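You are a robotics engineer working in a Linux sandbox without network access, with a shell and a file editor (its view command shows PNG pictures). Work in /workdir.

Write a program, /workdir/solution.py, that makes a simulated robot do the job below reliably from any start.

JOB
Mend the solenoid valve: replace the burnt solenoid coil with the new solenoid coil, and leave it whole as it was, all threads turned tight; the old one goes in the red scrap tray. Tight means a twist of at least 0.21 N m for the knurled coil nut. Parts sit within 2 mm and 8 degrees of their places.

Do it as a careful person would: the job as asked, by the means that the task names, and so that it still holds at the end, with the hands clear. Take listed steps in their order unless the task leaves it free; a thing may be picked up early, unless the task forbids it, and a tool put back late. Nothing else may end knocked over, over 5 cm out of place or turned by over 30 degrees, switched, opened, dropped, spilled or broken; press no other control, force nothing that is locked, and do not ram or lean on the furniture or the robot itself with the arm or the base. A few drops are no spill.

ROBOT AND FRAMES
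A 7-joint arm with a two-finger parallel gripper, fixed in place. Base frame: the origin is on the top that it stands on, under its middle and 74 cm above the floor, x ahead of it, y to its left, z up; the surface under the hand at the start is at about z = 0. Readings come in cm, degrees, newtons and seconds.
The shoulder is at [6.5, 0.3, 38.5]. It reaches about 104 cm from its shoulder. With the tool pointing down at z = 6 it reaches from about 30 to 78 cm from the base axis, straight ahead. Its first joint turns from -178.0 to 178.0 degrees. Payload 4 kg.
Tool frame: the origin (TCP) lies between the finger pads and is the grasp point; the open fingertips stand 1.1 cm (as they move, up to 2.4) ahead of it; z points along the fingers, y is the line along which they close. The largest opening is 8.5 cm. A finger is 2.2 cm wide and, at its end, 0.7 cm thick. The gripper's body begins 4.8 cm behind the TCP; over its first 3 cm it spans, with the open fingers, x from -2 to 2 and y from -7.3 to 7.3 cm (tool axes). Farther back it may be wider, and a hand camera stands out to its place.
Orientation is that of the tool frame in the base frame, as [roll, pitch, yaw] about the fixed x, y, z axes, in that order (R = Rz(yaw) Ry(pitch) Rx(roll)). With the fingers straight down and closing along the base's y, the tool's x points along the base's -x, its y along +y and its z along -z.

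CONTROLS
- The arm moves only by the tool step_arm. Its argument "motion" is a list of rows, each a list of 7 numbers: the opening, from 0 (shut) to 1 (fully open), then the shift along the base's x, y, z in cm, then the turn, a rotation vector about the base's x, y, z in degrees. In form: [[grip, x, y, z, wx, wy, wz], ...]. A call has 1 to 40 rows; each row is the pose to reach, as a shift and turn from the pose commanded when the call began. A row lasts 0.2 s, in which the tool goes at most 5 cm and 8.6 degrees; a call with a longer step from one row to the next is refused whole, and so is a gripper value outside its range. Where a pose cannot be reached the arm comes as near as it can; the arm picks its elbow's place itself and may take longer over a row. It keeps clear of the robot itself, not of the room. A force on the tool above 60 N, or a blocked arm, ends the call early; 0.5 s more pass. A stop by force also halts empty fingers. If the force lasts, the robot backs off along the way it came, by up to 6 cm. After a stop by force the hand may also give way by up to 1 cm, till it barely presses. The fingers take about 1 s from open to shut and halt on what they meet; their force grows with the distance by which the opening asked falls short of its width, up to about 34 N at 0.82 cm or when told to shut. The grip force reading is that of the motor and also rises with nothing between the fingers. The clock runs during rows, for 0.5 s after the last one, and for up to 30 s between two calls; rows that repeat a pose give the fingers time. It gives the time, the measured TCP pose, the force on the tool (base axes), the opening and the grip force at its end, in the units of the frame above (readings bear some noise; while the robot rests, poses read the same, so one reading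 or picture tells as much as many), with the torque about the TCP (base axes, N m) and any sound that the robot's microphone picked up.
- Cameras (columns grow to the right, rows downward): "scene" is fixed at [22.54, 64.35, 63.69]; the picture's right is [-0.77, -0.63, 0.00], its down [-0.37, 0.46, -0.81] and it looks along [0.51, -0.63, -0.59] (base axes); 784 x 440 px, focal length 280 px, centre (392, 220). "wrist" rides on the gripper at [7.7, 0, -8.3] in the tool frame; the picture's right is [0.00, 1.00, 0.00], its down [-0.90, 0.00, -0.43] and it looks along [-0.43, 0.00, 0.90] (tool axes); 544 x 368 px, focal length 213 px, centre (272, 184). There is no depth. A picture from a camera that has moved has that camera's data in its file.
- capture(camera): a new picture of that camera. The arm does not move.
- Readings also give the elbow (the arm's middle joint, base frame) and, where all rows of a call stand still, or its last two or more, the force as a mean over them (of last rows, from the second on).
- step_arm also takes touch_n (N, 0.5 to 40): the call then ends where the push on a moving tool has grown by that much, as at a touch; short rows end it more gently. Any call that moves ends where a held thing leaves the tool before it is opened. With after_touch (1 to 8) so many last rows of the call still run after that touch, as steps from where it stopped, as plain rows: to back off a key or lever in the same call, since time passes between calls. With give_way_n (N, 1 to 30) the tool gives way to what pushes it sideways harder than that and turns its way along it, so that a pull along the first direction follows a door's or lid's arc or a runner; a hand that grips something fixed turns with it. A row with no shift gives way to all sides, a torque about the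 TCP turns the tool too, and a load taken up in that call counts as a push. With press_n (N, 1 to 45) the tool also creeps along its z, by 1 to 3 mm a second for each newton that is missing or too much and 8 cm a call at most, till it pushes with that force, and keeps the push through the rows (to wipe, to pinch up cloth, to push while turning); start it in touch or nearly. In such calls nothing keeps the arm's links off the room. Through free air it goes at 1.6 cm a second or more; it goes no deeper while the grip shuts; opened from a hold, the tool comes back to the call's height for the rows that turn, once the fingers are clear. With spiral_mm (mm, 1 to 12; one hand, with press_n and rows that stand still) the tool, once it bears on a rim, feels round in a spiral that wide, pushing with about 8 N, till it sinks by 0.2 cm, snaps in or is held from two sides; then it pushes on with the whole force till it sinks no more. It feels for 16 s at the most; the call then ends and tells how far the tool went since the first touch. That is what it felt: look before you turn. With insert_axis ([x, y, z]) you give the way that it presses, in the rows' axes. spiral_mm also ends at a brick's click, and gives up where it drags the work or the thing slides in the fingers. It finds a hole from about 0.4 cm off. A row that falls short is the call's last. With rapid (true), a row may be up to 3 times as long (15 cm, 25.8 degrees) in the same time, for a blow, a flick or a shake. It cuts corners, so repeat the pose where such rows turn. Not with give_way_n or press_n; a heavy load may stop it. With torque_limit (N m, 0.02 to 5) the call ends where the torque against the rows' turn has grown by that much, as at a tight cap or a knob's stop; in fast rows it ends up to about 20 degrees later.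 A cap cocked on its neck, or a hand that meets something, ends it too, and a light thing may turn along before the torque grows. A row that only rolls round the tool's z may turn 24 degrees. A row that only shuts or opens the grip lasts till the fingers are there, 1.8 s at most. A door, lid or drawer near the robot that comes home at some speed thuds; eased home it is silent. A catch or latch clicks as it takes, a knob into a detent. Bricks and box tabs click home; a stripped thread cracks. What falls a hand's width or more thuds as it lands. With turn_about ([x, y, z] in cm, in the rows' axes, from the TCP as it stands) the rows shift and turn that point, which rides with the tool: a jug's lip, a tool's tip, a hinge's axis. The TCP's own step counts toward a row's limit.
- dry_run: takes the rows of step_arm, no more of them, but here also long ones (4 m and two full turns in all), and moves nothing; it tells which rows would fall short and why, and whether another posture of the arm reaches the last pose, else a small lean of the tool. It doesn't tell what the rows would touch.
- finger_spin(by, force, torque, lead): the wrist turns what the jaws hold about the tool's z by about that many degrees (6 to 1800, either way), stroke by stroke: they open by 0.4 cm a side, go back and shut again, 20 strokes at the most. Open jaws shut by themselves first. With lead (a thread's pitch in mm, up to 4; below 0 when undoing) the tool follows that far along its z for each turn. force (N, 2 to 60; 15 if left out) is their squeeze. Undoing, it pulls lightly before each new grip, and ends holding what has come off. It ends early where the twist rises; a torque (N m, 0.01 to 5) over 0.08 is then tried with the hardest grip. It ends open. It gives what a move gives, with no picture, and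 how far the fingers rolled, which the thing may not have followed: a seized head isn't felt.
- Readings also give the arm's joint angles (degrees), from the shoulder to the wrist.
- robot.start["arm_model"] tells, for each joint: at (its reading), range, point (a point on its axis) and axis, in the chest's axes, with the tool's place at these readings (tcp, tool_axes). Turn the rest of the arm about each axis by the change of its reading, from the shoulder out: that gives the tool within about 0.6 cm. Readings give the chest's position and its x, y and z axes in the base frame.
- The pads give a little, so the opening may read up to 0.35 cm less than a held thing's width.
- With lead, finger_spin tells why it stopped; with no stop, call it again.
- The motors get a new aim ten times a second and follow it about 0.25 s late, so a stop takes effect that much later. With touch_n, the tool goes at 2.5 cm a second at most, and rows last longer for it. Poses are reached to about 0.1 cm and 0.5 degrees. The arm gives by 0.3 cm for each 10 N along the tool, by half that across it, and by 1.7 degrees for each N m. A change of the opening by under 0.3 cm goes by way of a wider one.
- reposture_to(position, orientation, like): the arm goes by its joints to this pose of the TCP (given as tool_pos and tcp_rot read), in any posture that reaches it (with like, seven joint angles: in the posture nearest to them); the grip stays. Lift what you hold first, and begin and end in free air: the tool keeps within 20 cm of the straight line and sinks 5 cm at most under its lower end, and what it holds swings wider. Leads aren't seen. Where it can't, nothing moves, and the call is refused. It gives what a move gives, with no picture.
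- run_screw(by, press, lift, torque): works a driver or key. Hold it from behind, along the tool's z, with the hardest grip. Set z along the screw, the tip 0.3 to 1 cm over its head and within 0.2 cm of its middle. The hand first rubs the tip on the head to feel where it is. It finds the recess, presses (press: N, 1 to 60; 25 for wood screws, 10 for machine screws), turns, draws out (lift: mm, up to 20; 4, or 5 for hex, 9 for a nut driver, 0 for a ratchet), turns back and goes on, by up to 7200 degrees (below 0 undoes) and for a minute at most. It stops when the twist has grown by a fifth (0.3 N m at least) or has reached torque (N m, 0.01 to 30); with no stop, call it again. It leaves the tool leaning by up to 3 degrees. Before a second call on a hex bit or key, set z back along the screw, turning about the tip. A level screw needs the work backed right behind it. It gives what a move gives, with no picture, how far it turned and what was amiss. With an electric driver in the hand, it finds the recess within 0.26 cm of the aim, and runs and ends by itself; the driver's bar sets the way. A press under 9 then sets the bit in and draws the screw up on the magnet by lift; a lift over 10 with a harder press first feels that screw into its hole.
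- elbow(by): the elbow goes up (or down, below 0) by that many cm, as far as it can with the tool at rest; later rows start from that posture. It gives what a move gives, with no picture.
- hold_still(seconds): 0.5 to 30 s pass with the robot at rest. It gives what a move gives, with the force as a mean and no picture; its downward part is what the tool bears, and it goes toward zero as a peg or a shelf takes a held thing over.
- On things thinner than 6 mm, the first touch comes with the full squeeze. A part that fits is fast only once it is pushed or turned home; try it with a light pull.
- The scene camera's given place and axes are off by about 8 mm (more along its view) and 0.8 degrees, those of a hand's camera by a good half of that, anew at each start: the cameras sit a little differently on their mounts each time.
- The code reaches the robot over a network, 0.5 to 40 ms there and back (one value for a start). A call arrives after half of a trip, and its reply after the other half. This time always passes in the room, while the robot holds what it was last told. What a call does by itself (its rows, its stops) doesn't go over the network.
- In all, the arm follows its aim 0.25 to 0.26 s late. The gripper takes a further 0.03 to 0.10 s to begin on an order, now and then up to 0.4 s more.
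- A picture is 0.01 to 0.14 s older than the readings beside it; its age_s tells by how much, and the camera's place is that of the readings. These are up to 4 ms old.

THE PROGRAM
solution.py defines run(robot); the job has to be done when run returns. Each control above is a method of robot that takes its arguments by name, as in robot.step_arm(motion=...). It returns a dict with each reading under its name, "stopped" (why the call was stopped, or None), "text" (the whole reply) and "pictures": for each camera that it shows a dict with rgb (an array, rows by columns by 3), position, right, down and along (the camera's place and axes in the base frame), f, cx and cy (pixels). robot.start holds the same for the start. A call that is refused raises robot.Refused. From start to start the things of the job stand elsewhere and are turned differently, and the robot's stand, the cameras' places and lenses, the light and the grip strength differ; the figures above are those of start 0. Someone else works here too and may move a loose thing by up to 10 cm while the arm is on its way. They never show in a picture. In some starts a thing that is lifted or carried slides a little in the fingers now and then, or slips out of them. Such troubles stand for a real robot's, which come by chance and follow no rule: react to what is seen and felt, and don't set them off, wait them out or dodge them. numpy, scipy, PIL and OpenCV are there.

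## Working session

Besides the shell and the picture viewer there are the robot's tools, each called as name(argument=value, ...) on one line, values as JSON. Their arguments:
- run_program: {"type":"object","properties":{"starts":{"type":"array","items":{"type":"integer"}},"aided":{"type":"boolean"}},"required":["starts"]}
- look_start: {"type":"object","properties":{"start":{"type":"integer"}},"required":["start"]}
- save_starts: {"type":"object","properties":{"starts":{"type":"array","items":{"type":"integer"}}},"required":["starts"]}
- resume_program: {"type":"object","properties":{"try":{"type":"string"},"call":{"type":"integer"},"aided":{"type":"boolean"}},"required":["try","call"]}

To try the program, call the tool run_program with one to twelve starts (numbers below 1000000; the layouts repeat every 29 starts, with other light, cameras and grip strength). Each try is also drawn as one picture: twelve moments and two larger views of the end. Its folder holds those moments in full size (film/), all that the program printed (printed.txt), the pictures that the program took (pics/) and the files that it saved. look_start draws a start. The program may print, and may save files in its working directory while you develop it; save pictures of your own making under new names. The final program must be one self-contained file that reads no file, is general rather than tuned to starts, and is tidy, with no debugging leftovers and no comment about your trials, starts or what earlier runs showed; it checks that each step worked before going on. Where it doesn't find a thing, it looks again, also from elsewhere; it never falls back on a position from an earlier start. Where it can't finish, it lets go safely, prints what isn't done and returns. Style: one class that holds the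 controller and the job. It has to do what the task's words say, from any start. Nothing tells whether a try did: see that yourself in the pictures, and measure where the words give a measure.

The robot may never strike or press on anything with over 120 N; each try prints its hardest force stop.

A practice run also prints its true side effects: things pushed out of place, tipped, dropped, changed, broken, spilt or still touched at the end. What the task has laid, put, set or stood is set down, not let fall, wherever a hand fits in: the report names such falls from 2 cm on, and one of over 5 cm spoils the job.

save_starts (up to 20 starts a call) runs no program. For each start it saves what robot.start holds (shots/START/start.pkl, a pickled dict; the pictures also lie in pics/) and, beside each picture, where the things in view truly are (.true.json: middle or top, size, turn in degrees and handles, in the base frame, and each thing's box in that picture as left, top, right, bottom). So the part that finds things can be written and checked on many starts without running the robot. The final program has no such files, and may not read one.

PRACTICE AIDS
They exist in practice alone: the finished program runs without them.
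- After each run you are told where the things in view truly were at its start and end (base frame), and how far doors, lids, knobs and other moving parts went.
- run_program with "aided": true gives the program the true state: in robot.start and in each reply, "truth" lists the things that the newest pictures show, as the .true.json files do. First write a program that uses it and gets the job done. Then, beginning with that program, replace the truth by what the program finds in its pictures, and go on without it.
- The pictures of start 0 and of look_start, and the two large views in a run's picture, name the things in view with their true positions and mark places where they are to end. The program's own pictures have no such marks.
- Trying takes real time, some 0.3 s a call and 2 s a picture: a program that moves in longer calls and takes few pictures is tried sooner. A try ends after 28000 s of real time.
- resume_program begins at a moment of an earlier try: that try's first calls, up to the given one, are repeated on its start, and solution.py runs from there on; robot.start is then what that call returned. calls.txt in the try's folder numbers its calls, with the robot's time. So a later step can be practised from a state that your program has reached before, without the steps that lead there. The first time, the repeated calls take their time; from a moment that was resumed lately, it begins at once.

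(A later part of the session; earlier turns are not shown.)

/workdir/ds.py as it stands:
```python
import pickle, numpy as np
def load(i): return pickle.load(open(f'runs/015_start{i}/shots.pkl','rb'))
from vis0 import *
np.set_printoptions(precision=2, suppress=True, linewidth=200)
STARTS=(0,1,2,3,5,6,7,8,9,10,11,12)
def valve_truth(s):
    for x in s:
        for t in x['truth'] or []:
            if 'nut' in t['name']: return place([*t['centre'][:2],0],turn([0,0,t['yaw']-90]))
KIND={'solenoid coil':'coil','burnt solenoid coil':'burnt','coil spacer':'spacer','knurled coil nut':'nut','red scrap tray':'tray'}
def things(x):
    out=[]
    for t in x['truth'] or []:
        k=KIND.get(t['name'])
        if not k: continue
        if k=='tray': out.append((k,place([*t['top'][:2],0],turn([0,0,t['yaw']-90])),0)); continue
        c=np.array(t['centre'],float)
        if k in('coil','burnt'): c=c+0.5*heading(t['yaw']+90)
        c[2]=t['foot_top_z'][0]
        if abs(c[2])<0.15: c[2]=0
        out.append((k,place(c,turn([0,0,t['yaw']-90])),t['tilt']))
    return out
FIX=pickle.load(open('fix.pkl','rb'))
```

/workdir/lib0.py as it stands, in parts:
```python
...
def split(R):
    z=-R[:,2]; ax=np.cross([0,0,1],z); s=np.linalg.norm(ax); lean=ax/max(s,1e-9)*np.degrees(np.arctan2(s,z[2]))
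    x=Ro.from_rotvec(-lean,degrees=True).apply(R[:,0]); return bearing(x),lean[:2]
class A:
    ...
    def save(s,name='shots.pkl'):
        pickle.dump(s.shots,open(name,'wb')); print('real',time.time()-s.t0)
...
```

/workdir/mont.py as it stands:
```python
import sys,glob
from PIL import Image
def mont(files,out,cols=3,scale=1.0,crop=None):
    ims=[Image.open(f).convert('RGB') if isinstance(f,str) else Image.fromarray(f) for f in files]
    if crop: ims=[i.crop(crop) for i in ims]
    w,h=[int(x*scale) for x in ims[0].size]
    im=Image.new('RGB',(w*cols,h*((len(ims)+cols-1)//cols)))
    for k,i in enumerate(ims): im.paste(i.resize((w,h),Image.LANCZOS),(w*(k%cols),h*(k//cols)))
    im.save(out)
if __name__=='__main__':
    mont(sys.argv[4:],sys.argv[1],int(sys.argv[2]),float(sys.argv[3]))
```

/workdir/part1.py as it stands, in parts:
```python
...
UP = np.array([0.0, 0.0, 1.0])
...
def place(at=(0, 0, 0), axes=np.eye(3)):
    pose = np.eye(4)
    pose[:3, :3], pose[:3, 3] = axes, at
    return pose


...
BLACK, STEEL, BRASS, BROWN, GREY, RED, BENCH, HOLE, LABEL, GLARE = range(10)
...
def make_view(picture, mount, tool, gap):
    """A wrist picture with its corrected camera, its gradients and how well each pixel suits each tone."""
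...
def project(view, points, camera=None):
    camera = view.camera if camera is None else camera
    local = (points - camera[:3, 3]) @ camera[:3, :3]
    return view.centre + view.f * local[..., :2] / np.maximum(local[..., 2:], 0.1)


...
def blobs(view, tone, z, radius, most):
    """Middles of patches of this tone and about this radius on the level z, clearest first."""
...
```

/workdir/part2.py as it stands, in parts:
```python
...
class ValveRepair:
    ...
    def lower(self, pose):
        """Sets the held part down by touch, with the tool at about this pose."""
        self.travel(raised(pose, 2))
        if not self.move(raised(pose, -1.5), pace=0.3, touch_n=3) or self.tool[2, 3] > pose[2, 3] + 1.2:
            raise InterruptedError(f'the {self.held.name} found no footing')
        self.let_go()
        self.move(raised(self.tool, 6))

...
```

```bash
cd /workdir && cat part2.py | head -420
```

```text
# ---------------------------------------------------------------- the job

STEM_TOP = 15.9
PALM_STOP = 11.3          # the lowest TCP over the stem at which the palm stays off its tip
BLOCK_TOP, PLATE_TOP, TRAY_FLOOR = 4.32, 0.44, 0.4
THREAD_PITCH, THREAD_LENGTH = 0.15, 0.9
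STROKE = 220              # how far the wrist turns the nut in one grip
PITCH_RANGE = (-30, 60)   # how far the hand can pitch just above the bench
LOOK_HEIGHT = 22

# How far a fit may go in x, y, z and about x, y, z.
ON_LEVEL, ON_STEM, ANYHOW = (1, 1, 0, 0, 0, 15), (0.1, 0.1, 0.5, 1, 1, 15), (0.3, 0.3, 0.3, 4, 4, 8)

MAP_X, MAP_Y = np.arange(-30.0, 111), np.arange(-110.0, 111)
CELLS = np.dstack([*np.meshgrid(MAP_X, MAP_Y), np.zeros((len(MAP_Y), len(MAP_X)))])


def raised(pose, by):
    return place(by * UP) @ pose


def tilt(pose):
    return np.degrees(np.arccos(np.clip(pose[2, 2], -1, 1)))


def loose_part(name, model, tone, radius, half, seat, depth):
    """half is half its height, seat the height of its middle on the valve, depth the TCP's height over its middle."""
    return Bag(name=name, model=model, tone=tone, radius=radius, half=half, seat=seat, depth=depth,
               lug=half > 2, pose=None, grip=None, fell=False)


class ValveRepair:
    """Strips the valve's stem, scraps the burnt coil and builds the stack again with the new one.

    A step that may work at another go raises InterruptedError; RuntimeError ends the job.
    """

    def __init__(self, robot):
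        self.robot, self.reading = robot, robot.start
        self.opening, self.held = 1.0, None
        self.mount, self.valve = np.eye(4), None
        self.bench = np.zeros(CELLS.shape[:2], bool)
        self.nut = loose_part('coil nut', NUT, BRASS, 1.5, 0.85, 15.85, 1.8)
        self.upper = loose_part('sound coil', COIL, BLACK, 2.1, 2.14, 12.85, 1.65)
        self.spacer = loose_part('spacer', SPACER, STEEL, 2.1, 0.46, 10.25, 1.95)
        self.burnt = loose_part('burnt coil', BURNT_COIL, BROWN, 2.1, 2.14, 7.65, 3.7)
        self.new = loose_part('new coil', COIL, BLACK, 2.1, 2.14, 7.65, 2.95)
        self.tray = loose_part('scrap tray', TRAY, RED, 6.5, 0, 0, 0)
        self.parts = [self.nut, self.upper, self.spacer, self.burnt, self.new]

    def run(self):
        steps = [('find the valve', self.find_valve), ('find the tray', self.find, self.tray),
                 ('find the new coil', self.find, self.new), ('take off the nut', self.take_off, self.nut),
                 ('take off the sound coil', self.take_off, self.upper),
                 ('take off the spacer', self.take_off, self.spacer), ('scrap the burnt coil', self.scrap),
                 ('fit the new coil', self.put_on, self.new), ('fit the spacer', self.put_on, self.spacer),
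                 ('fit the sound coil', self.put_on, self.upper), ('screw the nut tight', self.screw_on),
                 ('check the valve', self.inspect)]
        try:
            while steps:
                self.persist(*steps[0][1:])
                steps.pop(0)
        except (RuntimeError, self.robot.Refused) as trouble:
            print(f'Stopped: {trouble}. Not done: {"; ".join(step[0] for step in steps)}.')
        self.withdraw()

    def persist(self, step, *arguments):
        for _ in range(10):
            try:
                return step(*arguments)
            except InterruptedError as trouble:
                last = trouble
                self.recover()
        raise RuntimeError(last)

    def recover(self):
        """Empties the hand without letting anything fall, and takes it up out of the way."""
        try:
            if self.held:
                self.lift()
                self.park()
        except InterruptedError:
            return
        self.jaws(max(self.opening, 0.6))
        self.lift()

    def withdraw(self):
        try:
            self.recover()
            self.move(raised(self.tool, max(0, 28 - self.tool[2, 3])))
        except (InterruptedError, RuntimeError, self.robot.Refused) as trouble:
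            print(f'The hand could not be taken clear: {trouble}.')

    # ------------------------------------------------------------ moving

    @property
    def tool(self):
        axes = Rotation.from_euler('xyz', self.reading['tcp_rot'], degrees=True).as_matrix()
        return place(self.reading['tool_pos'], axes)

    @property
    def gap(self):
        return self.reading['finger_gap']

    @property
    def stem(self):
        return self.valve[:3, 3]

    def step(self, rows, **guard):
        """Runs rows of shift and turn; tells whether the guard ended them, and notices a lost part."""
        motion = [[float(number) for number in (self.opening, *row)] for row in rows]
        self.reading = self.robot.step_arm(motion=motion, **guard)
        stopped, part = self.reading['stopped'] or '', self.held
        if part:
            part.pose = self.tool @ part.grip
            if self.gap < 0.7:
                self.held, part.fell = None, True
                self.reading = self.robot.hold_still(seconds=1.5)
                raise InterruptedError(f'the {part.name} slipped out of the fingers')
        if stopped and 'asked' not in stopped:
            raise InterruptedError(stopped)
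        return bool(stopped)

    def jaws(self, opening):
        self.opening = opening
        self.step(np.zeros((2, 6)))

    def path(self, goal, pace=4.0):
        """Poses on the straight way to goal; the wrist turns the way that stays within its range."""
        start = self.tool
        (first, first_lean), (last, last_lean) = swing_and_lean(start), swing_and_lean(goal)
        here, there = (bearing(carry(pose, np.array([0, 0, -31.0]))) for pose in (start, goal))
        wound = wrap(first - here)
        wound += 360 * np.round((self.reading['joint angles'][6] - wound) / 360)
        swing, shift = wrap(last - there) - wound + wrap(there - here), goal[:3, 3] - start[:3, 3]
        count = int(1 + max(np.linalg.norm(shift) / pace, (abs(swing) + np.linalg.norm(last_lean - first_lean)) / 8))
        return [place(start[:3, 3] + share * shift, turn(first_lean + share * (last_lean - first_lean))
                      @ posed(0, first + share * swing)[:3, :3]) for share in np.arange(1, count + 1) / count]

    def move(self, goal, pace=None, **guard):
        """Goes straight to goal at pace cm a row; tells whether the guard stopped it short."""
        for _ in range(6):
            start, poses = self.tool, self.path(goal, pace or (2.0 if self.held else 4.0))
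            rows = [np.r_[pose[:3, 3] - start[:3, 3],
                          Rotation.from_matrix(pose[:3, :3] @ start[:3, :3].T).as_rotvec(degrees=True)]
                    for pose in poses[:38]]
            if self.step(rows + rows[-1:] * 2, **guard):
                return True
            if len(poses) <= 38:
                break
        return False

    def settle(self, goal, tolerance=0.05):
        for _ in range(3):
            self.move(goal)
            if np.linalg.norm(self.tool[:3, 3] - goal[:3, 3]) < tolerance:
                return
        if np.linalg.norm(self.tool[:3, 3] - goal[:3, 3]) > 0.5:
            raise InterruptedError('the arm fell short of a pose')

    def lift(self):
        """Straight up till the hand and what it holds are off the bench, and off the stem if near it."""
        lowest = self.held.pose[2, 3] - self.held.half if self.held else self.tool[2, 3] - 2.4
        near = self.valve is not None and apart(self.tool[:3, 3], self.stem) < 6
        rise = (STEM_TOP + 1.5 if near else 5) - lowest
        if rise > 0:
            self.move(raised(self.tool, rise), pace=1.2)

    def travel(self, goal):
        """Up, across and down to goal, as high as the things on the way ask for."""
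        start, obstacles = self.tool, self.obstacles(self.held)
        way = [start] + self.path(goal, 2.5)
        for height in np.arange(max(start[2, 3], goal[2, 3]), 46, 1.5):
            if self.room([raised(pose, height - pose[2, 3]) for pose in way], self.gap, obstacles, self.held) > 1.2:
                break
        if height > start[2, 3] + 0.3:
            self.move(raised(start, height - start[2, 3]), pace=1.2 if self.held else None)
        if height > goal[2, 3] + 0.3:
            self.move(raised(goal, height - goal[2, 3]))
        self.move(goal)

    def twist(self, angle, **guard):
        """Rolls the hand about the stem (anticlockwise from above undoes); with shut fingers it follows the thread."""
        rise = THREAD_PITCH * angle / 360 if self.opening == 0 else 0
        shares = np.r_[np.linspace(0, 1, int(abs(angle) / 14) + 2)[1:], 1]
        return self.step(np.outer(shares, [0, 0, rise, 0, 0, angle]), **guard)

    # ------------------------------------------------------------ what is where

    def on_stem(self, part):
        return part.pose is not None and apart(part.pose[:3, 3], self.stem) < 0.6 and tilt(part.pose) < 15

    def support(self, point):
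        """The height of what a part at this point would rest on."""
        x, y, _ = np.abs(carry(np.linalg.inv(self.valve), point))
        if x < 5 and y < 8:
            return BLOCK_TOP if x < 3.7 and y < 5.4 else PLATE_TOP
        return TRAY_FLOOR if self.in_tray(point) else 0.0

    def in_tray(self, point):
        return self.tray.pose is not None and (np.abs(carry(np.linalg.inv(self.tray.pose), point))[:2] < [5.4, 6.4]).all()

    def others(self, part):
        """The valve and all parts but this one, as one model."""
        return join(moved(BODY, self.valve), *[moved(other.model, other.pose) for other in self.parts
                                               if other is not part and other.pose is not None])

    def note_footprint(self, thing, pose):
        """Counts the ground under a known thing as bench, so that only unknown things remain as clutter."""
        outline = carry(pose, thing.edge)[:, :2] - CELLS[0, 0, :2]
        ground = cv2.fillConvexPoly(np.zeros(self.bench.shape, np.uint8), cv2.convexHull(outline.astype(np.int32)), 1)
        self.bench |= cv2.dilate(ground, np.ones((7, 7))) > 0

    def open_bench(self):
        """For each cell its distance from the clutter (above 0) or into it (below 0)."""
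        bench = cv2.morphologyEx(self.bench.astype(np.uint8), cv2.MORPH_CLOSE, np.ones((3, 3)))
        return cv2.distanceTransform(bench, cv2.DIST_L2, 5) - cv2.distanceTransform(1 - bench, cv2.DIST_L2, 5)

    def obstacles(self, part):
        """Points on everything but this part; clutter is taken to rise steeply from its foot."""
        depth = self.open_bench()
        near = (depth < 0) & (apart(CELLS, self.stem) < 70)
        points = [CELLS[near] + np.minimum(-2.2 * depth[near], 27)[:, None] * UP, self.others(part).spot]
        if self.tray.pose is not None:
            points.append(carry(self.tray.pose, TRAY.edge))
        return cKDTree(np.vstack(points))

    @staticmethod
    def room(poses, gap, obstacles, held=None):
        """The least clearance of the hand, and of what it holds, at these poses."""
        balls = hand_balls(gap)
        if held:
            balls = np.vstack([balls, [*held.grip[:3, 3], max(held.half, 1.5)]])
        centres = np.array([carry(pose, balls[:, :3]) for pose in poses])
        above_bench = np.where(balls[:, 3] > 2.2, centres[..., 2], np.inf)
        return (np.minimum(obstacles.query(centres, distance_upper_bound=12)[0], above_bench) - balls[:, 3]).min()

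    # ------------------------------------------------------------ looking

    def look(self):
        view = make_view(self.robot.capture(camera='wrist')['pictures']['wrist'], self.mount, self.tool, self.gap)
        self.bench |= pick(view.bench, project(view, CELLS))
        return view

    def look_at(self, point, height, azimuth=None):
        """A picture from straight above the point, or from as near to that as the arm reaches."""
        obstacles, now = self.obstacles(self.held), swing_and_lean(self.tool)[0] if azimuth is None else azimuth
        options = []
        for swing, pitch, short in itertools.product(range(-180, 180, 30), (0, 15, 30), (0, 10, 20)):
            pose = posed(0, now + swing, pitch)
            pose[:3, 3] = point * FLAT + height * UP - 5.5 * heading(now + swing) - short * unit(point * FLAT)
            if in_reach(pose):
                tight = max(0, 2 - self.room([pose], self.gap, obstacles, self.held))
                options.append((abs(swing) / 60 + pitch / 5 + short + 3 * tight, tight, pose))
        if not options:
            return self.look()
        _, tight, pose = min(options, key=lambda option: option[0])
        self.travel(raised(pose, max(0, 33 - height) if tight > 1 else 0))
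        return self.look()

    def face_valve(self, height=LOOK_HEIGHT):
        """The tool pose over the stem from which the camera sees the lugs."""
        outward = bearing(self.stem)
        return posed(self.stem + height * UP, outward + np.clip(wrap(bearing(self.valve[:3, 0]) - outward), -140, 140))

    def valve_in(self, view):
        matches = [best_of(view, VALVE, spun(place(point * FLAT), 15), ON_LEVEL, reach=4)
                   for point in blobs(view, BRASS, self.nut.seat + 0.5, self.nut.radius, 8)]
        return max((match for match in matches if match.quality > 0.3), key=lambda match: match.quality, default=None)

    def find_valve(self):
        """Sweeps the bench for the valve, then measures it and the camera's mounting from several sides."""
        self.move(raised(self.tool, 42 - self.tool[2, 3]))
        start = bearing(self.tool[:3, 3])
        for swing in (0, -40, -80, 40, 80, 120, -120):
            outward = float(np.clip(start + swing, -150, 150))
            goal = posed(56 * heading(outward) + 42 * UP, outward)
            try:
                self.reading = self.robot.reposture_to(position=goal[:3, 3].tolist(), orientation=[180, 0, outward],
                                                       like=[outward, 20, 0, 80, 0, 80, 0])
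            except self.robot.Refused:
                self.move(goal)
            match = self.valve_in(self.look())
            if match:
                point = match.pose[:3, 3]
                self.move(posed(point + 36 * UP - 5.5 * unit(point), bearing(point)))
                views = [self.look()]
                match = self.valve_in(views[0])
            if match and match.quality > 0.5:
                break
        else:
            raise RuntimeError('the valve is not to be seen')
        self.valve = match.pose
        self.note_footprint(BODY, self.valve)
        front = self.face_valve(36)
        far_side = bearing(self.stem) - np.copysign(110, wrap(swing_and_lean(front)[0] - bearing(self.stem)))
        for pose in (posed(self.stem + 36 * UP, far_side), posed(self.stem + 21 * UP, far_side),
                     posed(self.stem + 21 * UP, bearing(self.stem)), self.face_valve(21), front):
            self.move(pose)
            views.append(self.look())
        self.mount, self.valve = calibrate(views, self.valve)
        if likeness(views[-2], VALVE, self.valve).quality < 0.6:
            raise InterruptedError('the valve could not be measured')
        for part in (self.nut, self.upper, self.spacer, self.burnt):
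            part.pose = raised(self.valve, part.seat)

    def stances(self, part, point, level, thorough):
        """Rough poses in which the part could rest at this point."""
        if part is self.tray:
            return spun(place(point * FLAT), 15)[:12]
        upright = place(point * FLAT + (level + part.half) * UP)
        if not thorough or part is self.spacer:
            return [upright]
        lying = place(point * FLAT + (level + part.radius) * UP, turn([0, 90, 0]) @ turn(180 * UP))
        return [upright, upright @ place(axes=turn([180, 0, 0]))] + spun(lying, 30)

    def refine(self, view, part, pose, others):
        """The best match near a rough pose, trying each way that a coil's lug may point."""
        poses = [pose]
        if part.lug and abs(pose[2, 2]) > 0.7:
            poses = spun(pose, 15)
        elif part.lug:
            level = pose @ place(axes=turn(bearing(pose[2, :2]) * UP))
            poses = [level @ place(axes=turn([flip, 0, 0]) @ turn(roll * UP))
                     for flip in (0, 180) for roll in range(-110, 111, 22)]
        match = best_of(view, part.model, poses, ON_LEVEL, others)
        if part.fell:
            tipped = best_of(view, part.model, [match.pose], ANYHOW, others)
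            match = tipped if tipped.quality > match.quality + 0.05 else match
        return match

    def sightings(self, view, part, thorough=False, around=None):
        """Places in this picture where the part may be, off the stem and not in the clutter; likeliest first."""
        others, depth, rough = self.others(part), self.open_bench(), []
        for level in (0, BLOCK_TOP) if thorough else (0,):
            points = blobs(view, part.tone, level + max(part.half, 1), part.radius * (1.15 if part.lug else 1), 20)
            if thorough and part is self.spacer:
                points = np.vstack([points, carry(self.valve, np.c_[grid(8, 2), np.full(81, level)])])
            for point in points[unblocked(view, points, others) > 0]:
                if around is not None and apart(point, around) > 2 + part.radius:
                    continue
                if pick(depth, point - CELLS[0, 0]) > -1 - part.radius and abs(self.support(point) - level) < 1:
                    rough.append(max((centred(view, part.model, pose, 0.6 * part.radius)
                                      for pose in self.stances(part, point, self.support(point), thorough)),
                                     key=lambda match: match.evidence))
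        rough.sort(key=lambda match: -match.quality)
        matches = [self.refine(view, part, match.pose, others) for match in rough[:4]]
        return sorted((match for match in matches if match.quality > 0.45 and match.colour > 0.1),
                      key=lambda match: -match.quality)

    def seen_on_stem(self, part):
        """Looks at the stem; if the part is on it, notes how it sits."""
        self.travel(self.face_valve())
        view, others = self.look(), self.others(part)
        heights = np.arange(part.seat, STEM_TOP + part.half + 0.5, 0.8)
        match = best_of(view, part.model, [raised(self.valve, z) for z in heights], ON_STEM, others)
        if part.lug:
            match = best_of(view, part.model, spun(match.pose, 15), ON_STEM, others)
        if match.quality < 0.5 or match.colour < 0.3:
            return False
        height = part.seat if match.pose[2, 3] < part.seat + (0.9 if part is self.spacer else 0.3) else match.pose[2, 3]
        part.pose = place(self.stem + height * UP, turn(bearing(match.pose[:3, 0]) * UP))
        return True

    def find(self, part):
        """Looks where the part last was, then from higher up and from all round; a close look settles it."""
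        last = self.stem if part.pose is None else part.pose[:3, 3] * FLAT
        if part.pose is not None and apart(last, self.stem) < 8 and self.seen_on_stem(part):
            return
        route = [(last, LOOK_HEIGHT, None)] * (part.pose is not None) + [(last, 36, None)]
        route += [(last + reach * heading(angle), 34, angle) for reach in (14, 32) for angle in range(0, 360, 60)]
        decoys = []
        for point, height, azimuth in route:
            view = self.look_at(point, height, azimuth)
            for thorough in (False, True)[:1 + part.fell]:
                for match in self.sightings(view, part, thorough)[:3]:
                    spot = match.pose[:3, 3]
                    if any(apart(spot, decoy) < 1.5 for decoy in decoys):
                        continue
                    close = view if height == LOOK_HEIGHT and apart(spot, point) < 2 else self.look_at(spot, LOOK_HEIGHT)
                    found = self.sightings(close, part, part.fell, spot)
                    if found and found[0].quality > 0.72:
                        part.pose = found[0].pose
                        self.note_footprint(part.model, part.pose)
                        return
                    decoys.append(spot)
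        raise RuntimeError(f'the {part.name} is not to be found')

    def gauge(self):
        """Measures how the held part sits in the fingers."""
        part, view = self.held, self.look()
        guesses = [nudge(part.pose, np.r_[0, 0, -sag, lean * self.tool[:3, 1]]) for sag in (0, 0.4, 0.8) for lean in (0, -7, 7)]
        match = best_of(view, part.model, guesses, ANYHOW, reach=6)
        if match.quality < 0.42:
            return False
        part.pose, part.grip = match.pose, np.linalg.inv(self.tool) @ match.pose
        return True

    # ------------------------------------------------------------ taking up and setting down

    def grasps(self, part):
        """Ways to take the part, as (cost, opening, tool pose); one that lets a fallen part be stood up is cheapest."""
        middle, axis = part.pose[:3, 3], part.pose[:3, 2]
        opening = (2 * part.radius + 2.2) / 8.5
        if tilt(part.pose) < 25 or (part is self.burnt and tilt(part.pose) > 155):
            lug = bearing(part.pose[:3, 0] if part.lug else self.valve[:3, 0])
            for swing, pitch in itertools.product(range(-180, 180, 10), (0, 12, 20, 28, 36)):
                shallow = part.lug and (pitch > 0 or 40 < abs(swing) < 140)
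                pose = posed(0, lug + swing, pitch)
                tip = middle + (max(part.depth, 3.55 * shallow) - 2.2) * UP
                pose[:3, 3] = tip - 2.2 * pose[:3, 2] + (0 if part.lug else 1.1 * np.sin(np.radians(pitch))) * UP
                awkward = part.lug and not in_reach(posed(self.stem + 15 * UP, bearing(self.valve[:3, 0]) + swing))
                yield abs(swing) / 120 + shallow + 3 * awkward + 3 * (pitch > 0) + pitch / 10, opening, pose
            return
        if tilt(part.pose) > 155:
            across = [bearing(part.pose[:3, 0]) + swing for swing in ((0, 180) if part.lug else range(0, 360, 15))]
            options = [(azimuth, pitch) for azimuth in across for pitch in (*PITCH_RANGE, 0)]
        else:
```

```bash
cd /workdir && cat part2.py | tail -n +421; cat dev.py
```

```text
            options = [(bearing(axis), PITCH_RANGE[0]), (bearing(-axis), PITCH_RANGE[1]), (bearing(axis), 0), (bearing(-axis), 0)]
            opening = 1.0 if part.lug else opening
        for azimuth, pitch in options:
            pose = posed(0, azimuth, pitch)
            pose[:3, 3] = middle + (0.25 * part.radius - 2.3) * pose[:3, 2]
            corner = pose[2, 3] + 2.4 * pose[2, 2] - 1.1 * abs(pose[2, 0])
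            askew = abs(wrap(azimuth - bearing(middle))) / (25 if pitch > 0 else 50) if pitch else 2.5
            yield askew, opening, raised(pose, max(0, self.support(middle) + 0.25 - corner))

    def choose(self, options, obstacles, held=None):
        """Of these (cost, opening, tool pose) the best that the arm reaches with room around the hand."""
        rated = []
        for cost, opening, pose in options:
            if in_reach(pose) and in_reach(raised(pose, 15)):
                room = self.room([raised(pose, rise) for rise in (0, 2, 5, 9)], 8.5 * opening, obstacles, held)
                rated.append((cost + 2 * max(0, 1.5 - room) + 20 * max(0, -room), opening, pose))
        if not rated:
            raise RuntimeError('a part lies out of reach')
        return min(rated, key=lambda option: option[0])[1:]

    def take(self, part):
        """Finds the part, grips it and lifts it."""
        self.find(part)
        if self.on_stem(part):
            swing = wrap(bearing(part.pose[:3, 0]) - bearing(self.stem)) if part.lug else 0
            pose = self.face_valve(max(part.pose[2, 3] + part.depth, PALM_STOP))
            if part.lug:
                pose = posed(pose[:3, 3], bearing(self.stem) + (swing if abs(swing) < 150 else wrap(swing + 180)))
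            self.opening = (2 * part.radius + 1.8) / 8.5
            self.travel(raised(pose, 20 - pose[2, 3]))
            self.move(raised(pose, 1.5))
        else:
            self.opening, pose = self.choose(self.grasps(part), self.obstacles(part))
            self.travel(raised(pose, 4 + part.half))
            match = best_of(self.look(), part.model, [part.pose], ON_LEVEL, self.others(part), reach=4)
            if match.quality < 0.45:
                raise InterruptedError(f'the {part.name} is no longer where it was')
            pose[:3, 3] += match.pose[:3, 3] - part.pose[:3, 3]
            part.pose = match.pose
        if self.move(pose, pace=0.5, touch_n=8):
            self.move(raised(self.tool, 4))
            raise InterruptedError(f'the fingers met something on their way to the {part.name}')
        self.settle(pose, 0.08)
        self.clasp(part)
        self.lift()

    def clasp(self, part):
        wide = self.opening
        self.jaws(0)
        if not 2 * part.radius - 0.6 < self.gap < 2 * part.radius + 1.3:
            self.jaws(wide)
            raise InterruptedError(f'the fingers missed the {part.name}')
        self.held, part.grip = part, np.linalg.inv(self.tool) @ part.pose
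        part.grip[1, 3] *= self.gap > 2 * part.radius + 0.4

    def let_go(self):
        self.held = None
        self.jaws(min(1.0, (self.gap + 1.7) / 8.5))

    def lower(self, pose):
        """Sets the held part down by touch, with the tool at about this pose."""
        self.travel(raised(pose, 2))
        if not self.move(raised(pose, -1.5), pace=0.3, touch_n=3) or self.tool[2, 3] > pose[2, 3] + 1.2:
            raise InterruptedError(f'the {self.held.name} found no footing')
        self.let_go()
        self.move(raised(self.tool, 6))

    def resting(self, point, azimuth, pitch):
        """The tool pose at which the held part rests on this point."""
        part, pose = self.held, posed(0, azimuth, pitch)
        lie = pose @ part.grip
        bottom = min(carry(lie, part.model.edge)[:, 2].min(), 2.3 * pose[2, 2] - 1.1 * abs(pose[2, 0]))
        return place(point - lie[:3, 3] * FLAT - bottom * UP) @ pose

    def park(self):
        """Stands the held part on free bench near the valve: upright if the grip allows, else a quarter turn nearer."""
        part = self.held
        self.gauge()
        upright = np.degrees(np.arctan2(part.grip[0, 2], -part.grip[2, 2]))
        pitch = next(angle for angle in (wrap(upright + quarter) for quarter in (0, 90, -90, 180))
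                     if PITCH_RANGE[0] - 15.1 < angle < PITCH_RANGE[1] + 15.1 - 30 * 0)
        tipped = abs(upright) > 10
        pitch = np.clip(pitch, PITCH_RANGE[0] - 4, PITCH_RANGE[1] + 4) if tipped else 0
        obstacles = self.obstacles(part)
        cells = CELLS[::2, ::2][self.open_bench()[::2, ::2] > 7]
        cells = cells[(apart(cells) > 45) & (apart(cells) < (58 if abs(upright) > 25 else 68))]
        space = np.minimum(obstacles.query(cells + UP)[0], 10 if tipped else 7.5)
        cost = apart(cells, self.stem) / 10 - space
        options = []
        for index in np.argsort(cost)[:40]:
            front = bearing(cells[index]) if tipped else bearing(self.valve[:3, 0]) - part.lug * bearing(part.grip[:2, 0] * [1, -1])
            options += [(cost[index] + abs(swing) / 60, self.gap / 8.5 + 0.25, self.resting(cells[index], front + swing, pitch))
                        for swing in (0, -30, 30, -60, 60, 180)]
        self.lower(self.choose(options, obstacles)[1])

    def fetch(self, part):
        """Ends with the part held straight in the fingers over the stem, standing it up and gripping anew as needed."""
        for _ in range(6):
            self.take(part)
            if self.gauge() and part.grip[2, 2] < -np.cos(np.radians(8)) and in_reach(self.mounting(part, 20)):
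                return
            self.park()
        raise RuntimeError(f'the {part.name} could not be gripped straight')

    # ------------------------------------------------------------ taking the valve apart

    def nut_grip(self, side):
        """The tool pose round the nut at the start of a stroke: side is -1 for undoing, 1 for doing up."""
        return posed(self.stem + (self.nut.pose[2, 3] + self.nut.depth) * UP, bearing(self.stem) + side * STROKE / 2)

    def unscrew(self):
        """Turns the nut back, stroke by stroke, till a light pull lifts it; ends holding it."""
        nut = self.nut
        self.opening = 0.5
        self.travel(raised(self.nut_grip(-1), 3.5))
        for _ in range(16):
            self.settle(self.nut_grip(-1), 0.08)
            self.clasp(nut)
            self.held = None
            self.twist(STROKE)
            nut.pose = raised(nut.pose, THREAD_PITCH * STROKE / 360)
            if nut.pose[2, 3] > nut.seat + 0.75 * THREAD_LENGTH:
                height = self.tool[2, 3]
                self.step(np.outer([0.2, 0.4, 0.6, 0.6, 0.6, 0.6], [0, 0, 1, 0, 0, 0]))
                if self.tool[2, 3] > height + 0.35 and self.gap > 2:
                    self.held = nut
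                    return self.lift()
                self.step([[0, 0, -0.6, 0, 0, 0]] * 2)
            self.jaws(0.47)
            self.twist(-STROKE)
            if nut.pose[2, 3] > nut.seat + 1.3 * THREAD_LENGTH:
                break
        raise InterruptedError('the nut does not come off')

    def take_off(self, part):
        """Takes the part off the stem and parks it; one that fell off on the way is looked for and left."""
        self.find(part)
        if not self.on_stem(part):
            return
        if part is self.nut:
            self.unscrew()
        else:
            self.take(part)
        self.park()

    def scrap(self):
        part = self.burnt
        if part.fell:
            self.find(part)
        if not self.in_tray(part.pose[:3, 3]):
            self.find(self.tray)
            self.take(part)
            self.gauge()
            self.find(self.tray)
            middle = self.tray.pose[:3, 3] + TRAY_FLOOR * UP
            options = [(abs(swing) / 120 + pitch / 10 + near / 2, 0.75,
                        self.resting(middle - near * unit(middle * FLAT), bearing(middle) + swing, pitch))
                       for swing in range(-150, 151, 30) for pitch in (0, 6, 12, 18, 24, 30) for near in (0, 1.5)]
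            self.lower(self.choose(options, self.obstacles(part))[1])
            self.find(part)
        if not self.in_tray(part.pose[:3, 3]):
            raise InterruptedError('the burnt coil is not in the tray')

    # ------------------------------------------------------------ putting it together

    def mounting(self, part, height):
        """The tool pose that holds the part on the stem's line with its middle at this height."""
        if part.lug:
            return raised(self.valve, height) @ np.linalg.inv(part.grip)
        pose = self.nut_grip(1) if part is self.nut else self.face_valve()
        return place(self.stem + height * UP - (pose @ part.grip)[:3, 3]) @ pose

    def hover(self, part):
        """Brings the held part into line just over the stem's tip."""
        height = STEM_TOP + 1.2 + part.half
        self.travel(self.mounting(part, height))
        if not self.gauge():
            raise InterruptedError(f'the {part.name} sits askew in the fingers')
        self.settle(self.mounting(part, height))

    def slide_down(self, part):
        """Lowers the held part along the stem, feeling for the way where it catches, and lets go at its seat."""
        for aside in [0 * UP] + [0.12 * heading(angle) for angle in (0, 180, 90, 270)] + [0 * UP]:
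            self.hover(part)
            goal = place(aside) @ self.mounting(part, part.seat - 0.5)
            goal[2, 3] = max(goal[2, 3], PALM_STOP)
            self.settle(raised(goal, self.tool[2, 3] - goal[2, 3]))
            self.move(goal, pace=0.4, touch_n=6)
            if self.tool[2, 3] < goal[2, 3] + 1.2:
                return self.let_go()
            self.lift()
        raise InterruptedError(f'the {part.name} does not go down the stem')

    def misturned(self, part):
        return wrap(bearing(part.pose[:3, 0]) - bearing(self.valve[:3, 0])) if part.lug else 0

    def put_on(self, part):
        """Puts the part on the stem and sees that it is down, a coil with its lug towards the ports."""
        for _ in range(5):
            if self.on_stem(part) and part.pose[2, 3] == part.seat and abs(self.misturned(part)) < 2.5:
                return
            self.fetch(part)
            self.slide_down(part)
            self.lift()
            if not self.seen_on_stem(part):
                part.fell = True
                self.find(part)
        raise RuntimeError(f'the {part.name} does not sit right')

    def start_thread(self):
        nut = self.nut
        self.fetch(nut)
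        self.hover(nut)
        if not self.move(self.mounting(nut, nut.seat), pace=0.2, touch_n=4) or nut.pose[2, 3] > nut.seat + THREAD_LENGTH + 0.5:
            raise InterruptedError('the nut does not sit on the thread')
        self.held = None

    def screw_on(self):
        """Runs the nut down, stroke by stroke, and tightens it once it is seen to be home."""
        nut = self.nut
        self.start_thread()
        for _ in range(20):
            stiff = self.twist(-STROKE, torque_limit=0.17)
            height = self.tool[2, 3] - nut.depth
            if stiff and height < nut.seat + 0.35 and self.tighten():
                return
            self.jaws(0.47)
            nut.pose = raised(self.valve, max(height, nut.seat))
            self.twist(STROKE / 2 - wrap(swing_and_lean(self.tool)[0] - bearing(self.stem)))
            self.settle(self.nut_grip(1), 0.08)
            self.clasp(nut)
            self.held = None
        raise RuntimeError('the nut does not come tight')

    def tighten(self):
        for torque in (0.42, 0.32):
            self.reading = self.robot.finger_spin(by=90, force=30, lead=10 * THREAD_PITCH, torque=torque)
            self.opening = 0.47
            if 'twist' in (self.reading['stopped'] or ''):
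                return True
        return False

    def inspect(self):
        self.lift()
        if not self.seen_on_stem(self.nut) or self.nut.pose[2, 3] > self.nut.seat:
            raise RuntimeError('the nut is not down on the coil')


def run(robot):
    ValveRepair(robot).run()


import pickle as _pk, time as _tm, traceback as _tb, functools as _ft
np.set_printoptions(precision=2, suppress=True, linewidth=200)
_L=[]; _S=[]; _D=[0]
def _d(x):
    if isinstance(x,Bag) and hasattr(x,'name'): return x.name
    if isinstance(x,Bag) and hasattr(x,'quality'): return f'q{x.quality:.2f}/c{x.colour:.2f}@{_d(x.pose)}'
    if isinstance(x,Bag): return 'view'
    if isinstance(x,np.ndarray) and x.shape==(4,4): return f'{x[:3,3]}y{bearing(x[:3,0]):.0f}t{tilt(x):.0f}'
    if isinstance(x,(list,tuple)): return '('+','.join(map(_d,x))+')'
    if isinstance(x,float): return f'{x:.2f}'
    return str(x)[:40]
def _wrap(name):
    f=getattr(ValveRepair,name)
    def g(self,*a,**k):
        if name=='move' and not k: return f(self,*a,**k)
        n=len(_L); _L.append(''); _D[0]+=1; t=self.reading['time']; r=''
        try:
            res=f(self,*a,**k); r=_d(res) if res is not None else ''; return res
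        except Exception as e: r='!!'+repr(e)[:90]; raise
        finally:
            _D[0]-=1; p=[x for x in a if isinstance(x,Bag) and hasattr(x,'name')] or ([self.held] if self.held else [])
            x=''
            if name in('find','seen_on_stem','gauge','take') and p and p[0].pose is not None: x=_d(p[0].pose)
            if name=='gauge' and p: x+=' grip '+_d(p[0].grip)+f' gap {self.gap}'
            if name in('move','twist','lower','tighten','clasp','look_at'): x=f"{_d(self.tool)} F{self.reading['force']} T{self.reading['wrist_torque'][2]} g{self.gap} {self.reading['grip_force']} q{[round(v) for v in self.reading['joint angles']]}"
            _L[n]=f"{t:6.1f} {' '*_D[0]}{name}{_d([v for v in a if name not in ('move','choose')])} -> {r} {x}"
    setattr(ValveRepair,name,g)
for _n in 'find_valve find take_off scrap put_on screw_on inspect take park lower fetch gauge seen_on_stem sightings look_at unscrew hover slide_down tighten move twist clasp recover valve_in choose'.split(): _wrap(_n)
_look=ValveRepair.look
def _lk(self):
    c=self.robot.capture(camera='wrist'); pic=dict(c['pictures']['wrist'])
    T=[t for t in c.get('truth') or [] if 'tilt' in t]
    _S.append(dict(pic=pic,p=self.tool[:3,3],R=self.tool[:3,:3],gap=self.gap,truth=c.get('truth'),mount=self.mount,t=self.reading['time'],valve=self.valve,poses={p.name:p.pose for p in self.parts+[self.tray]}))
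    _L.append(f"{self.reading['time']:6.1f} {' '*_D[0]}#{len(_S)-1}")
    view=make_view(pic,self.mount,self.tool,self.gap); self.bench|=pick(view.bench,project(view,CELLS)); return view
ValveRepair.look=_lk
def run(robot):
    job=ValveRepair(robot); t=_tm.time()
    try: globals().get('_main',ValveRepair.run)(job)
    except Exception: _L.append(_tb.format_exc()); print(_tb.format_exc()[-500:])
    finally:
        open('log.txt','w').write('\n'.join(_L)+'\n'); _pk.dump(_S,open('shots.pkl','wb'))
        print('real',round(_tm.time()-t),'troubles',[l.split('!!')[1][18:60] for l in _L if '!!' in l and l[7]!=' '][:6])
```

```bash
cd /workdir && grep -n -A30 'scrap' runs/018_start4/log.txt | tail -60 | cut -c1-200; cat ds2.py
```

```text
40-  95.5   clasp(coil nut) ->  [ 52.32 -15.59  17.95]y-126t180 F[0.2, 0.0, 0.0] T0.04 g2.91 39.5 q[5, 44, 38, 97, -33, 52, -79]
41-  96.8   twist(220) -> False [ 52.3  -15.52  18.03]y94t180 F[1.7, 2.6, 2.5] T0.01 g2.91 39.5 q[-32, 41, -21, 96, 19, 47, 96]
42- 101.8   twist(-220) -> False [ 52.28 -15.48  17.92]y-126t180 F[0.4, 0.3, -0.2] T-0.02 g4.04 0.0 q[5, 44, 39, 97, -34, 52, -79]
43- 107.0   clasp(coil nut) ->  [ 52.28 -15.6   18.01]y-126t180 F[-0.6, 1.2, -0.3] T0.0 g2.98 39.4 q[5, 44, 39, 97, -34, 52, -79]
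44- 108.3   twist(220) -> False [ 52.32 -15.51  18.09]y94t180 F[1.5, 2.7, 0.4] T0.0 g2.98 39.2 q[-32, 41, -21, 95, 19, 48, 96]
45- 113.3   twist(-220) -> False [ 52.27 -15.69  18.13]y-127t180 F[0.2, 0.4, -0.2] T0.01 g4.0 0.1 q[5, 43, 39, 97, -33, 52, -79]
46- 119.5   clasp(coil nut) ->  [ 52.32 -15.59  18.14]y-126t180 F[1.9, -1.1, -0.8] T0.04 g2.93 39.5 q[5, 44, 39, 96, -33, 52, -80]
47- 120.8   twist(220) -> False [ 52.3  -15.52  18.21]y94t180 F[-1.5, -1.6, 0.8] T-0.01 g2.93 40.5 q[-31, 41, -20, 96, 18, 47, 97]
--
104: 250.7 scrap() -> !!RuntimeError('the burnt coil is not to be found') 
105: 250.7  find(scrap tray) ->  [ 73.44 -32.38  -0.  ]y45t0
106- 250.7   look_at([ 73.42 -32.44  -0.  ],22,None) -> view [ 72.2  -27.05  21.85]y-75t165 F[0.6, -0.9, -0.1] T0.05 g5.94 0.0 q[-7, 62, 30, 44, -15, 69, -50]
107- 250.7    move() -> False [ 41.82 -34.15  22.03]y-135t180 F[-0.3, 0.6, -0.1] T0.01 g5.94 0.2 q[-20, 40, 39, 93, -30, 58, -66]
108- 255.4    #19
109: 255.4   sightings(view,scrap tray,False) -> (q1.17/c1.00@[ 73.44 -32.38  -0.  ]y45t0) 
110: 255.4   sightings(view,scrap tray,False,[ 73.44 -32.38  -0.  ]) -> (q1.17/c1.00@[ 73.44 -32.38  -0.  ]y45t0) 
111- 255.4  take(burnt coil) ->  [ 52.32 -15.65  19.67]y-135t0
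112- 255.4   find(burnt coil) ->  [ 52.29 -15.59   7.65]y-135t0
113- 255.4    seen_on_stem(burnt coil) -> True [ 52.29 -15.59   7.65]y-135t0
114- 258.5     #20
115- 262.3   move() -> False [ 52.35 -15.6   11.5 ]y-135t180 F[-0.5, 0.1, 0.8] T-0.04 g5.94 0.1 q[2, 50, 34, 98, -38, 44, -85]
116- 267.2   clasp(burnt coil) ->  [ 52.28 -15.54  11.39]y-136t180 F[-0.2, 0.1, 0.5] T0.0 g4.19 39.0 q[3, 50, 34, 99, -38, 43, -86]
117- 268.7   move() -> False [ 52.33 -15.62  23.41]y-136t180 F[0.9, 0.0, -1.8] T-0.01 g4.19 39.0 q[7, 39, 41, 94, -29, 58, -92]
118- 271.6  gauge() -> True [ 52.37 -15.61  19.67]y-135t1 grip [-0.06 -0.01  3.74]y-0t179 gap 4.19
119- 271.6   #21
120: 271.6  find(scrap tray) ->  [ 73.4  -32.39  -0.  ]y45t0
121- 271.6   look_at([ 73.44 -32.38  -0.  ],22,None) -> view [ 72.04 -27.08  22.  ]y-75t165 F[-0.5, -0.5, -2.2] T0.04 g4.19 38.6 q[-7, 61, 30, 45, -15, 69, -50]
122- 276.2    #22
123: 276.2   sightings(view,scrap tray,False) -> (q0.93/c0.81@[ 73.4  -32.39  -0.  ]y45t0) 
124: 276.2   sightings(view,scrap tray,False,[ 73.4  -32.39  -0.  ]) -> (q0.93/c0.81@[ 73.4  -32.39  -0.  ]y45t0) 
125- 276.2  choose() -> (0.75,[ 72.74 -32.1    6.56]y-24t168) 
126- 276.2  lower([ 72.74 -32.1    6.56]y-24t168) ->  [ 72.84 -32.02  12.54]y-24t168 F[0.2, -0.1, 0.1] T-0.01 g5.87 0.0 q[-22, 67, 13, 46, -15, 56, 9]
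127- 281.3   move() -> True [ 72.88 -32.1    6.53]y-24t168 F[-0.3, 0.4, -2.1] T-0.02 g4.19 39.8 q[-22, 72, 13, 46, -16, 51, 10]
128- 286.4  find(burnt coil) -> !!RuntimeError('the burnt coil is not to be found') [ 73.53 -32.37   2.86]y-23t11
129- 286.4   look_at([ 73.53 -32.37   0.  ],22,None) -> view [ 68.55 -30.17  21.86]y-24t165 F[0.3, 0.6, 0.0] T0.01 g5.87 0.1 q[-20, 52, 13, 63, -14, 52, 11]
130- 286.4    move() -> False [ 72.86 -31.99  22.1 ]y-24t168 F[-0.1, -0.2, -0.3] T0.03 g5.87 0.0 q[-22, 61, 14, 41, -14, 67, 8]
131- 289.3    #23
132- 289.3   sightings(view,burnt coil,False) -> () 
133- 289.3   look_at([ 73.53 -32.37   0.  ],36,None) -> view [ 68.6  -30.13  35.97]y-24t165 F[-0.1, 0.1, 0.3] T-0.05 g5.87 0.0 q[-21, 46, 14, 48, -12, 72, 8]
134- 289.3    move() -> False [ 68.39 -30.39  35.84]y-24t165 F[0.2, 0.1, -0.4] T0.01 g5.87 0.1 q[-21, 46, 14, 49, -12, 72, 8]
135- 292.3    #24
136- 292.3   sightings(view,burnt coil,False) -> () 
137- 292.3   look_at([ 87.53 -32.37   0.  ],34,0) -> view [ 73.29 -26.1   34.12]y-30t165 F[0.2, -0.5, 0.3] T0.02 g5.87 0.0 q[-15, 52, 16, 40, -12, 74, -5]
138- 295.1    #25
139- 295.1   sightings(view,burnt coil,False) -> () 
140- 295.1   look_at([ 80.53 -20.25   0.  ],34,60) -> view [ 75.05 -20.36  33.97]y0t165 F[-0.7, 0.2, 0.6] T-0.01 g5.87 0.1 q[-16, 51, 7, 41, -11, 74, 22]
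141- 297.3    #26
142- 297.3   sightings(view,burnt coil,False) -> () 
143- 297.3   look_at([ 66.53 -20.25   0.  ],34,120) -> view [ 63.87 -24.95  34.1 ]y60t180 F[0.4, 0.1, -0.1] T0.0 g5.87 0.1 q[-24, 49, -2, 43, 1, 88, 83]
144- 300.9    #27
145- 300.9   sightings(view,burnt coil,False) -> () 
146- 300.9   look_at([ 59.53 -32.37   0.  ],34,180) -> view [ 62.21 -27.63  33.91]y-120t180 F[-1.0, -0.2, 0.1] T-0.01 g5.87 0.0 q[-15, 50, 33, 46, -24, 89, -82]
147- 307.0    #28
148- 307.0   sightings(view,burnt coil,False) -> () 
149- 307.0   look_at([ 66.53 -44.49   0.  ],34,240) -> view [ 63.78 -39.65  33.97]y-60t165 F[0.0, -0.1, -0.4] T-0.01 g5.87 0.0 q[-22, 50, 26, 46, -14, 73, -20]
150- 310.3    #29
151- 310.3   sightings(view,burnt coil,False) -> () 
152- 310.3   look_at([ 80.53 -44.49   0.  ],34,300) -> view [ 75.75 -41.83  34.08]y-30t150 F[-0.3, 0.1, -0.1] T0.0 g5.87 0.1 q[-27, 55, 15, 40, -16, 56, 7]
153- 313.0    #30
154- 313.0   sightings(view,burnt coil,False) -> () 
import pickle, time
from part1 import *
import ds
from ds import load, STARTS, FIX
from mont import mont
np.set_printoptions(precision=2, suppress=True, linewidth=200)
HALF=dict(coil=2.14,burnt=2.14,spacer=.46,nut=.85,tray=0)
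MOD=dict(coil=COIL,burnt=BURNT_COIL,spacer=SPACER,nut=NUT,tray=TRAY)
def things(x): return [(k,place(HALF[k]*UP)@P,t) for k,P,t in ds.things(x)]
def draw(view, items, size=400, pad=8):
    P = np.vstack([edges_seen(view, m, pose)[1] for m, pose in items])
    c = (P.min(0) + P.max(0)) / 2; h = (P.max(0) - P.min(0)).max() / 2 + pad
    s = size / (2*h)
    M = np.array([[s, 0, -(c[0]-h) * s], [0, s, -(c[1]-h) * s]])
    im = cv2.warpAffine(view.image.clip(0,255).astype(np.uint8), M, (size,size), flags=cv2.INTER_CUBIC)
    for p in P @ M[:, :2].T + M[:, 2]: cv2.circle(im, tuple(np.round(p).astype(int)), 1, (0, 255, 0), -1)
    return im

ON_LEVEL = (1, 1, 0, 0, 0, 15)
def mv(x,i): return make_view(x['pic'],FIX[i][0],place(x['p'],x['R']),x['gap'])
```

```bash
cd /workdir && cat mont.py; cat > t10.py <<'E'
from ds2 import *
from PIL import Image
ims=[]
for s in (4,13):
    S=pickle.load(open(f'runs/018_start{s}/shots.pkl','rb'))
    L=open(f'runs/018_start{s}/log.txt').read().split('\n')
    k=[i for i,l in enumerate(L) if 'lower(' in l][-1]
    n=int([l for l in L[k:] if '#' in l][0].split('#')[1])
    x=S[n]; ims.append(x['pic']['rgb'])
    v=make_view(x['pic'],x['mount'],place(x['p'],x['R']),x['gap'])
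    print([t for t in x['truth'] if 'burnt' in t['name']])
    P=x['poses']['burnt coil']; px=project(v,P[:3,3]+2.1*UP); print(px)
    im=np.log(v.image+8); c=px.round().astype(int)
    ims.append(np.dstack([(v.tones[...,k]+1)*127 for k in (RED,BROWN,BENCH)]).astype(np.uint8))
    print(blobs(v,BROWN,2.14,2.4,20)[:5])
Image.fromarray(np.vstack([np.hstack(ims[:2]),np.hstack(ims[2:])])).save('v/a.png')
E
OMP_NUM_THREADS=1 python3 t10.py
```

```text
import sys,glob
from PIL import Image
def mont(files,out,cols=3,scale=1.0,crop=None):
    ims=[Image.open(f).convert('RGB') if isinstance(f,str) else Image.fromarray(f) for f in files]
    if crop: ims=[i.crop(crop) for i in ims]
    w,h=[int(x*scale) for x in ims[0].size]
    im=Image.new('RGB',(w*cols,h*((len(ims)+cols-1)//cols)))
    for k,i in enumerate(ims): im.paste(i.resize((w,h),Image.LANCZOS),(w*(k%cols),h*(k//cols)))
    im.save(out)
if __name__=='__main__':
    mont(sys.argv[4:],sys.argv[1],int(sys.argv[2]),float(sys.argv[3]))
[{'name': 'burnt solenoid coil', 'centre': [73.8, -32.5, 2.6], 'size': [4.2, 5.2, 4.3], 'yaw': 67.0, 'tilt': 0, 'foot_top_z': [0.4, 4.7]}]
[272.89 138.54]
[[ 73.77 -32.8    2.14]
 [ 70.77  -6.4    2.14]]
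[{'name': 'burnt solenoid coil', 'centre': [26.1, 79.9, 2.6], 'size': [4.2, 5.2, 4.3], 'yaw': 161.0, 'tilt': 0, 'foot_top_z': [0.4, 4.7]}]
[273.47 137.87]
[[26.07 79.72  2.14]]
```

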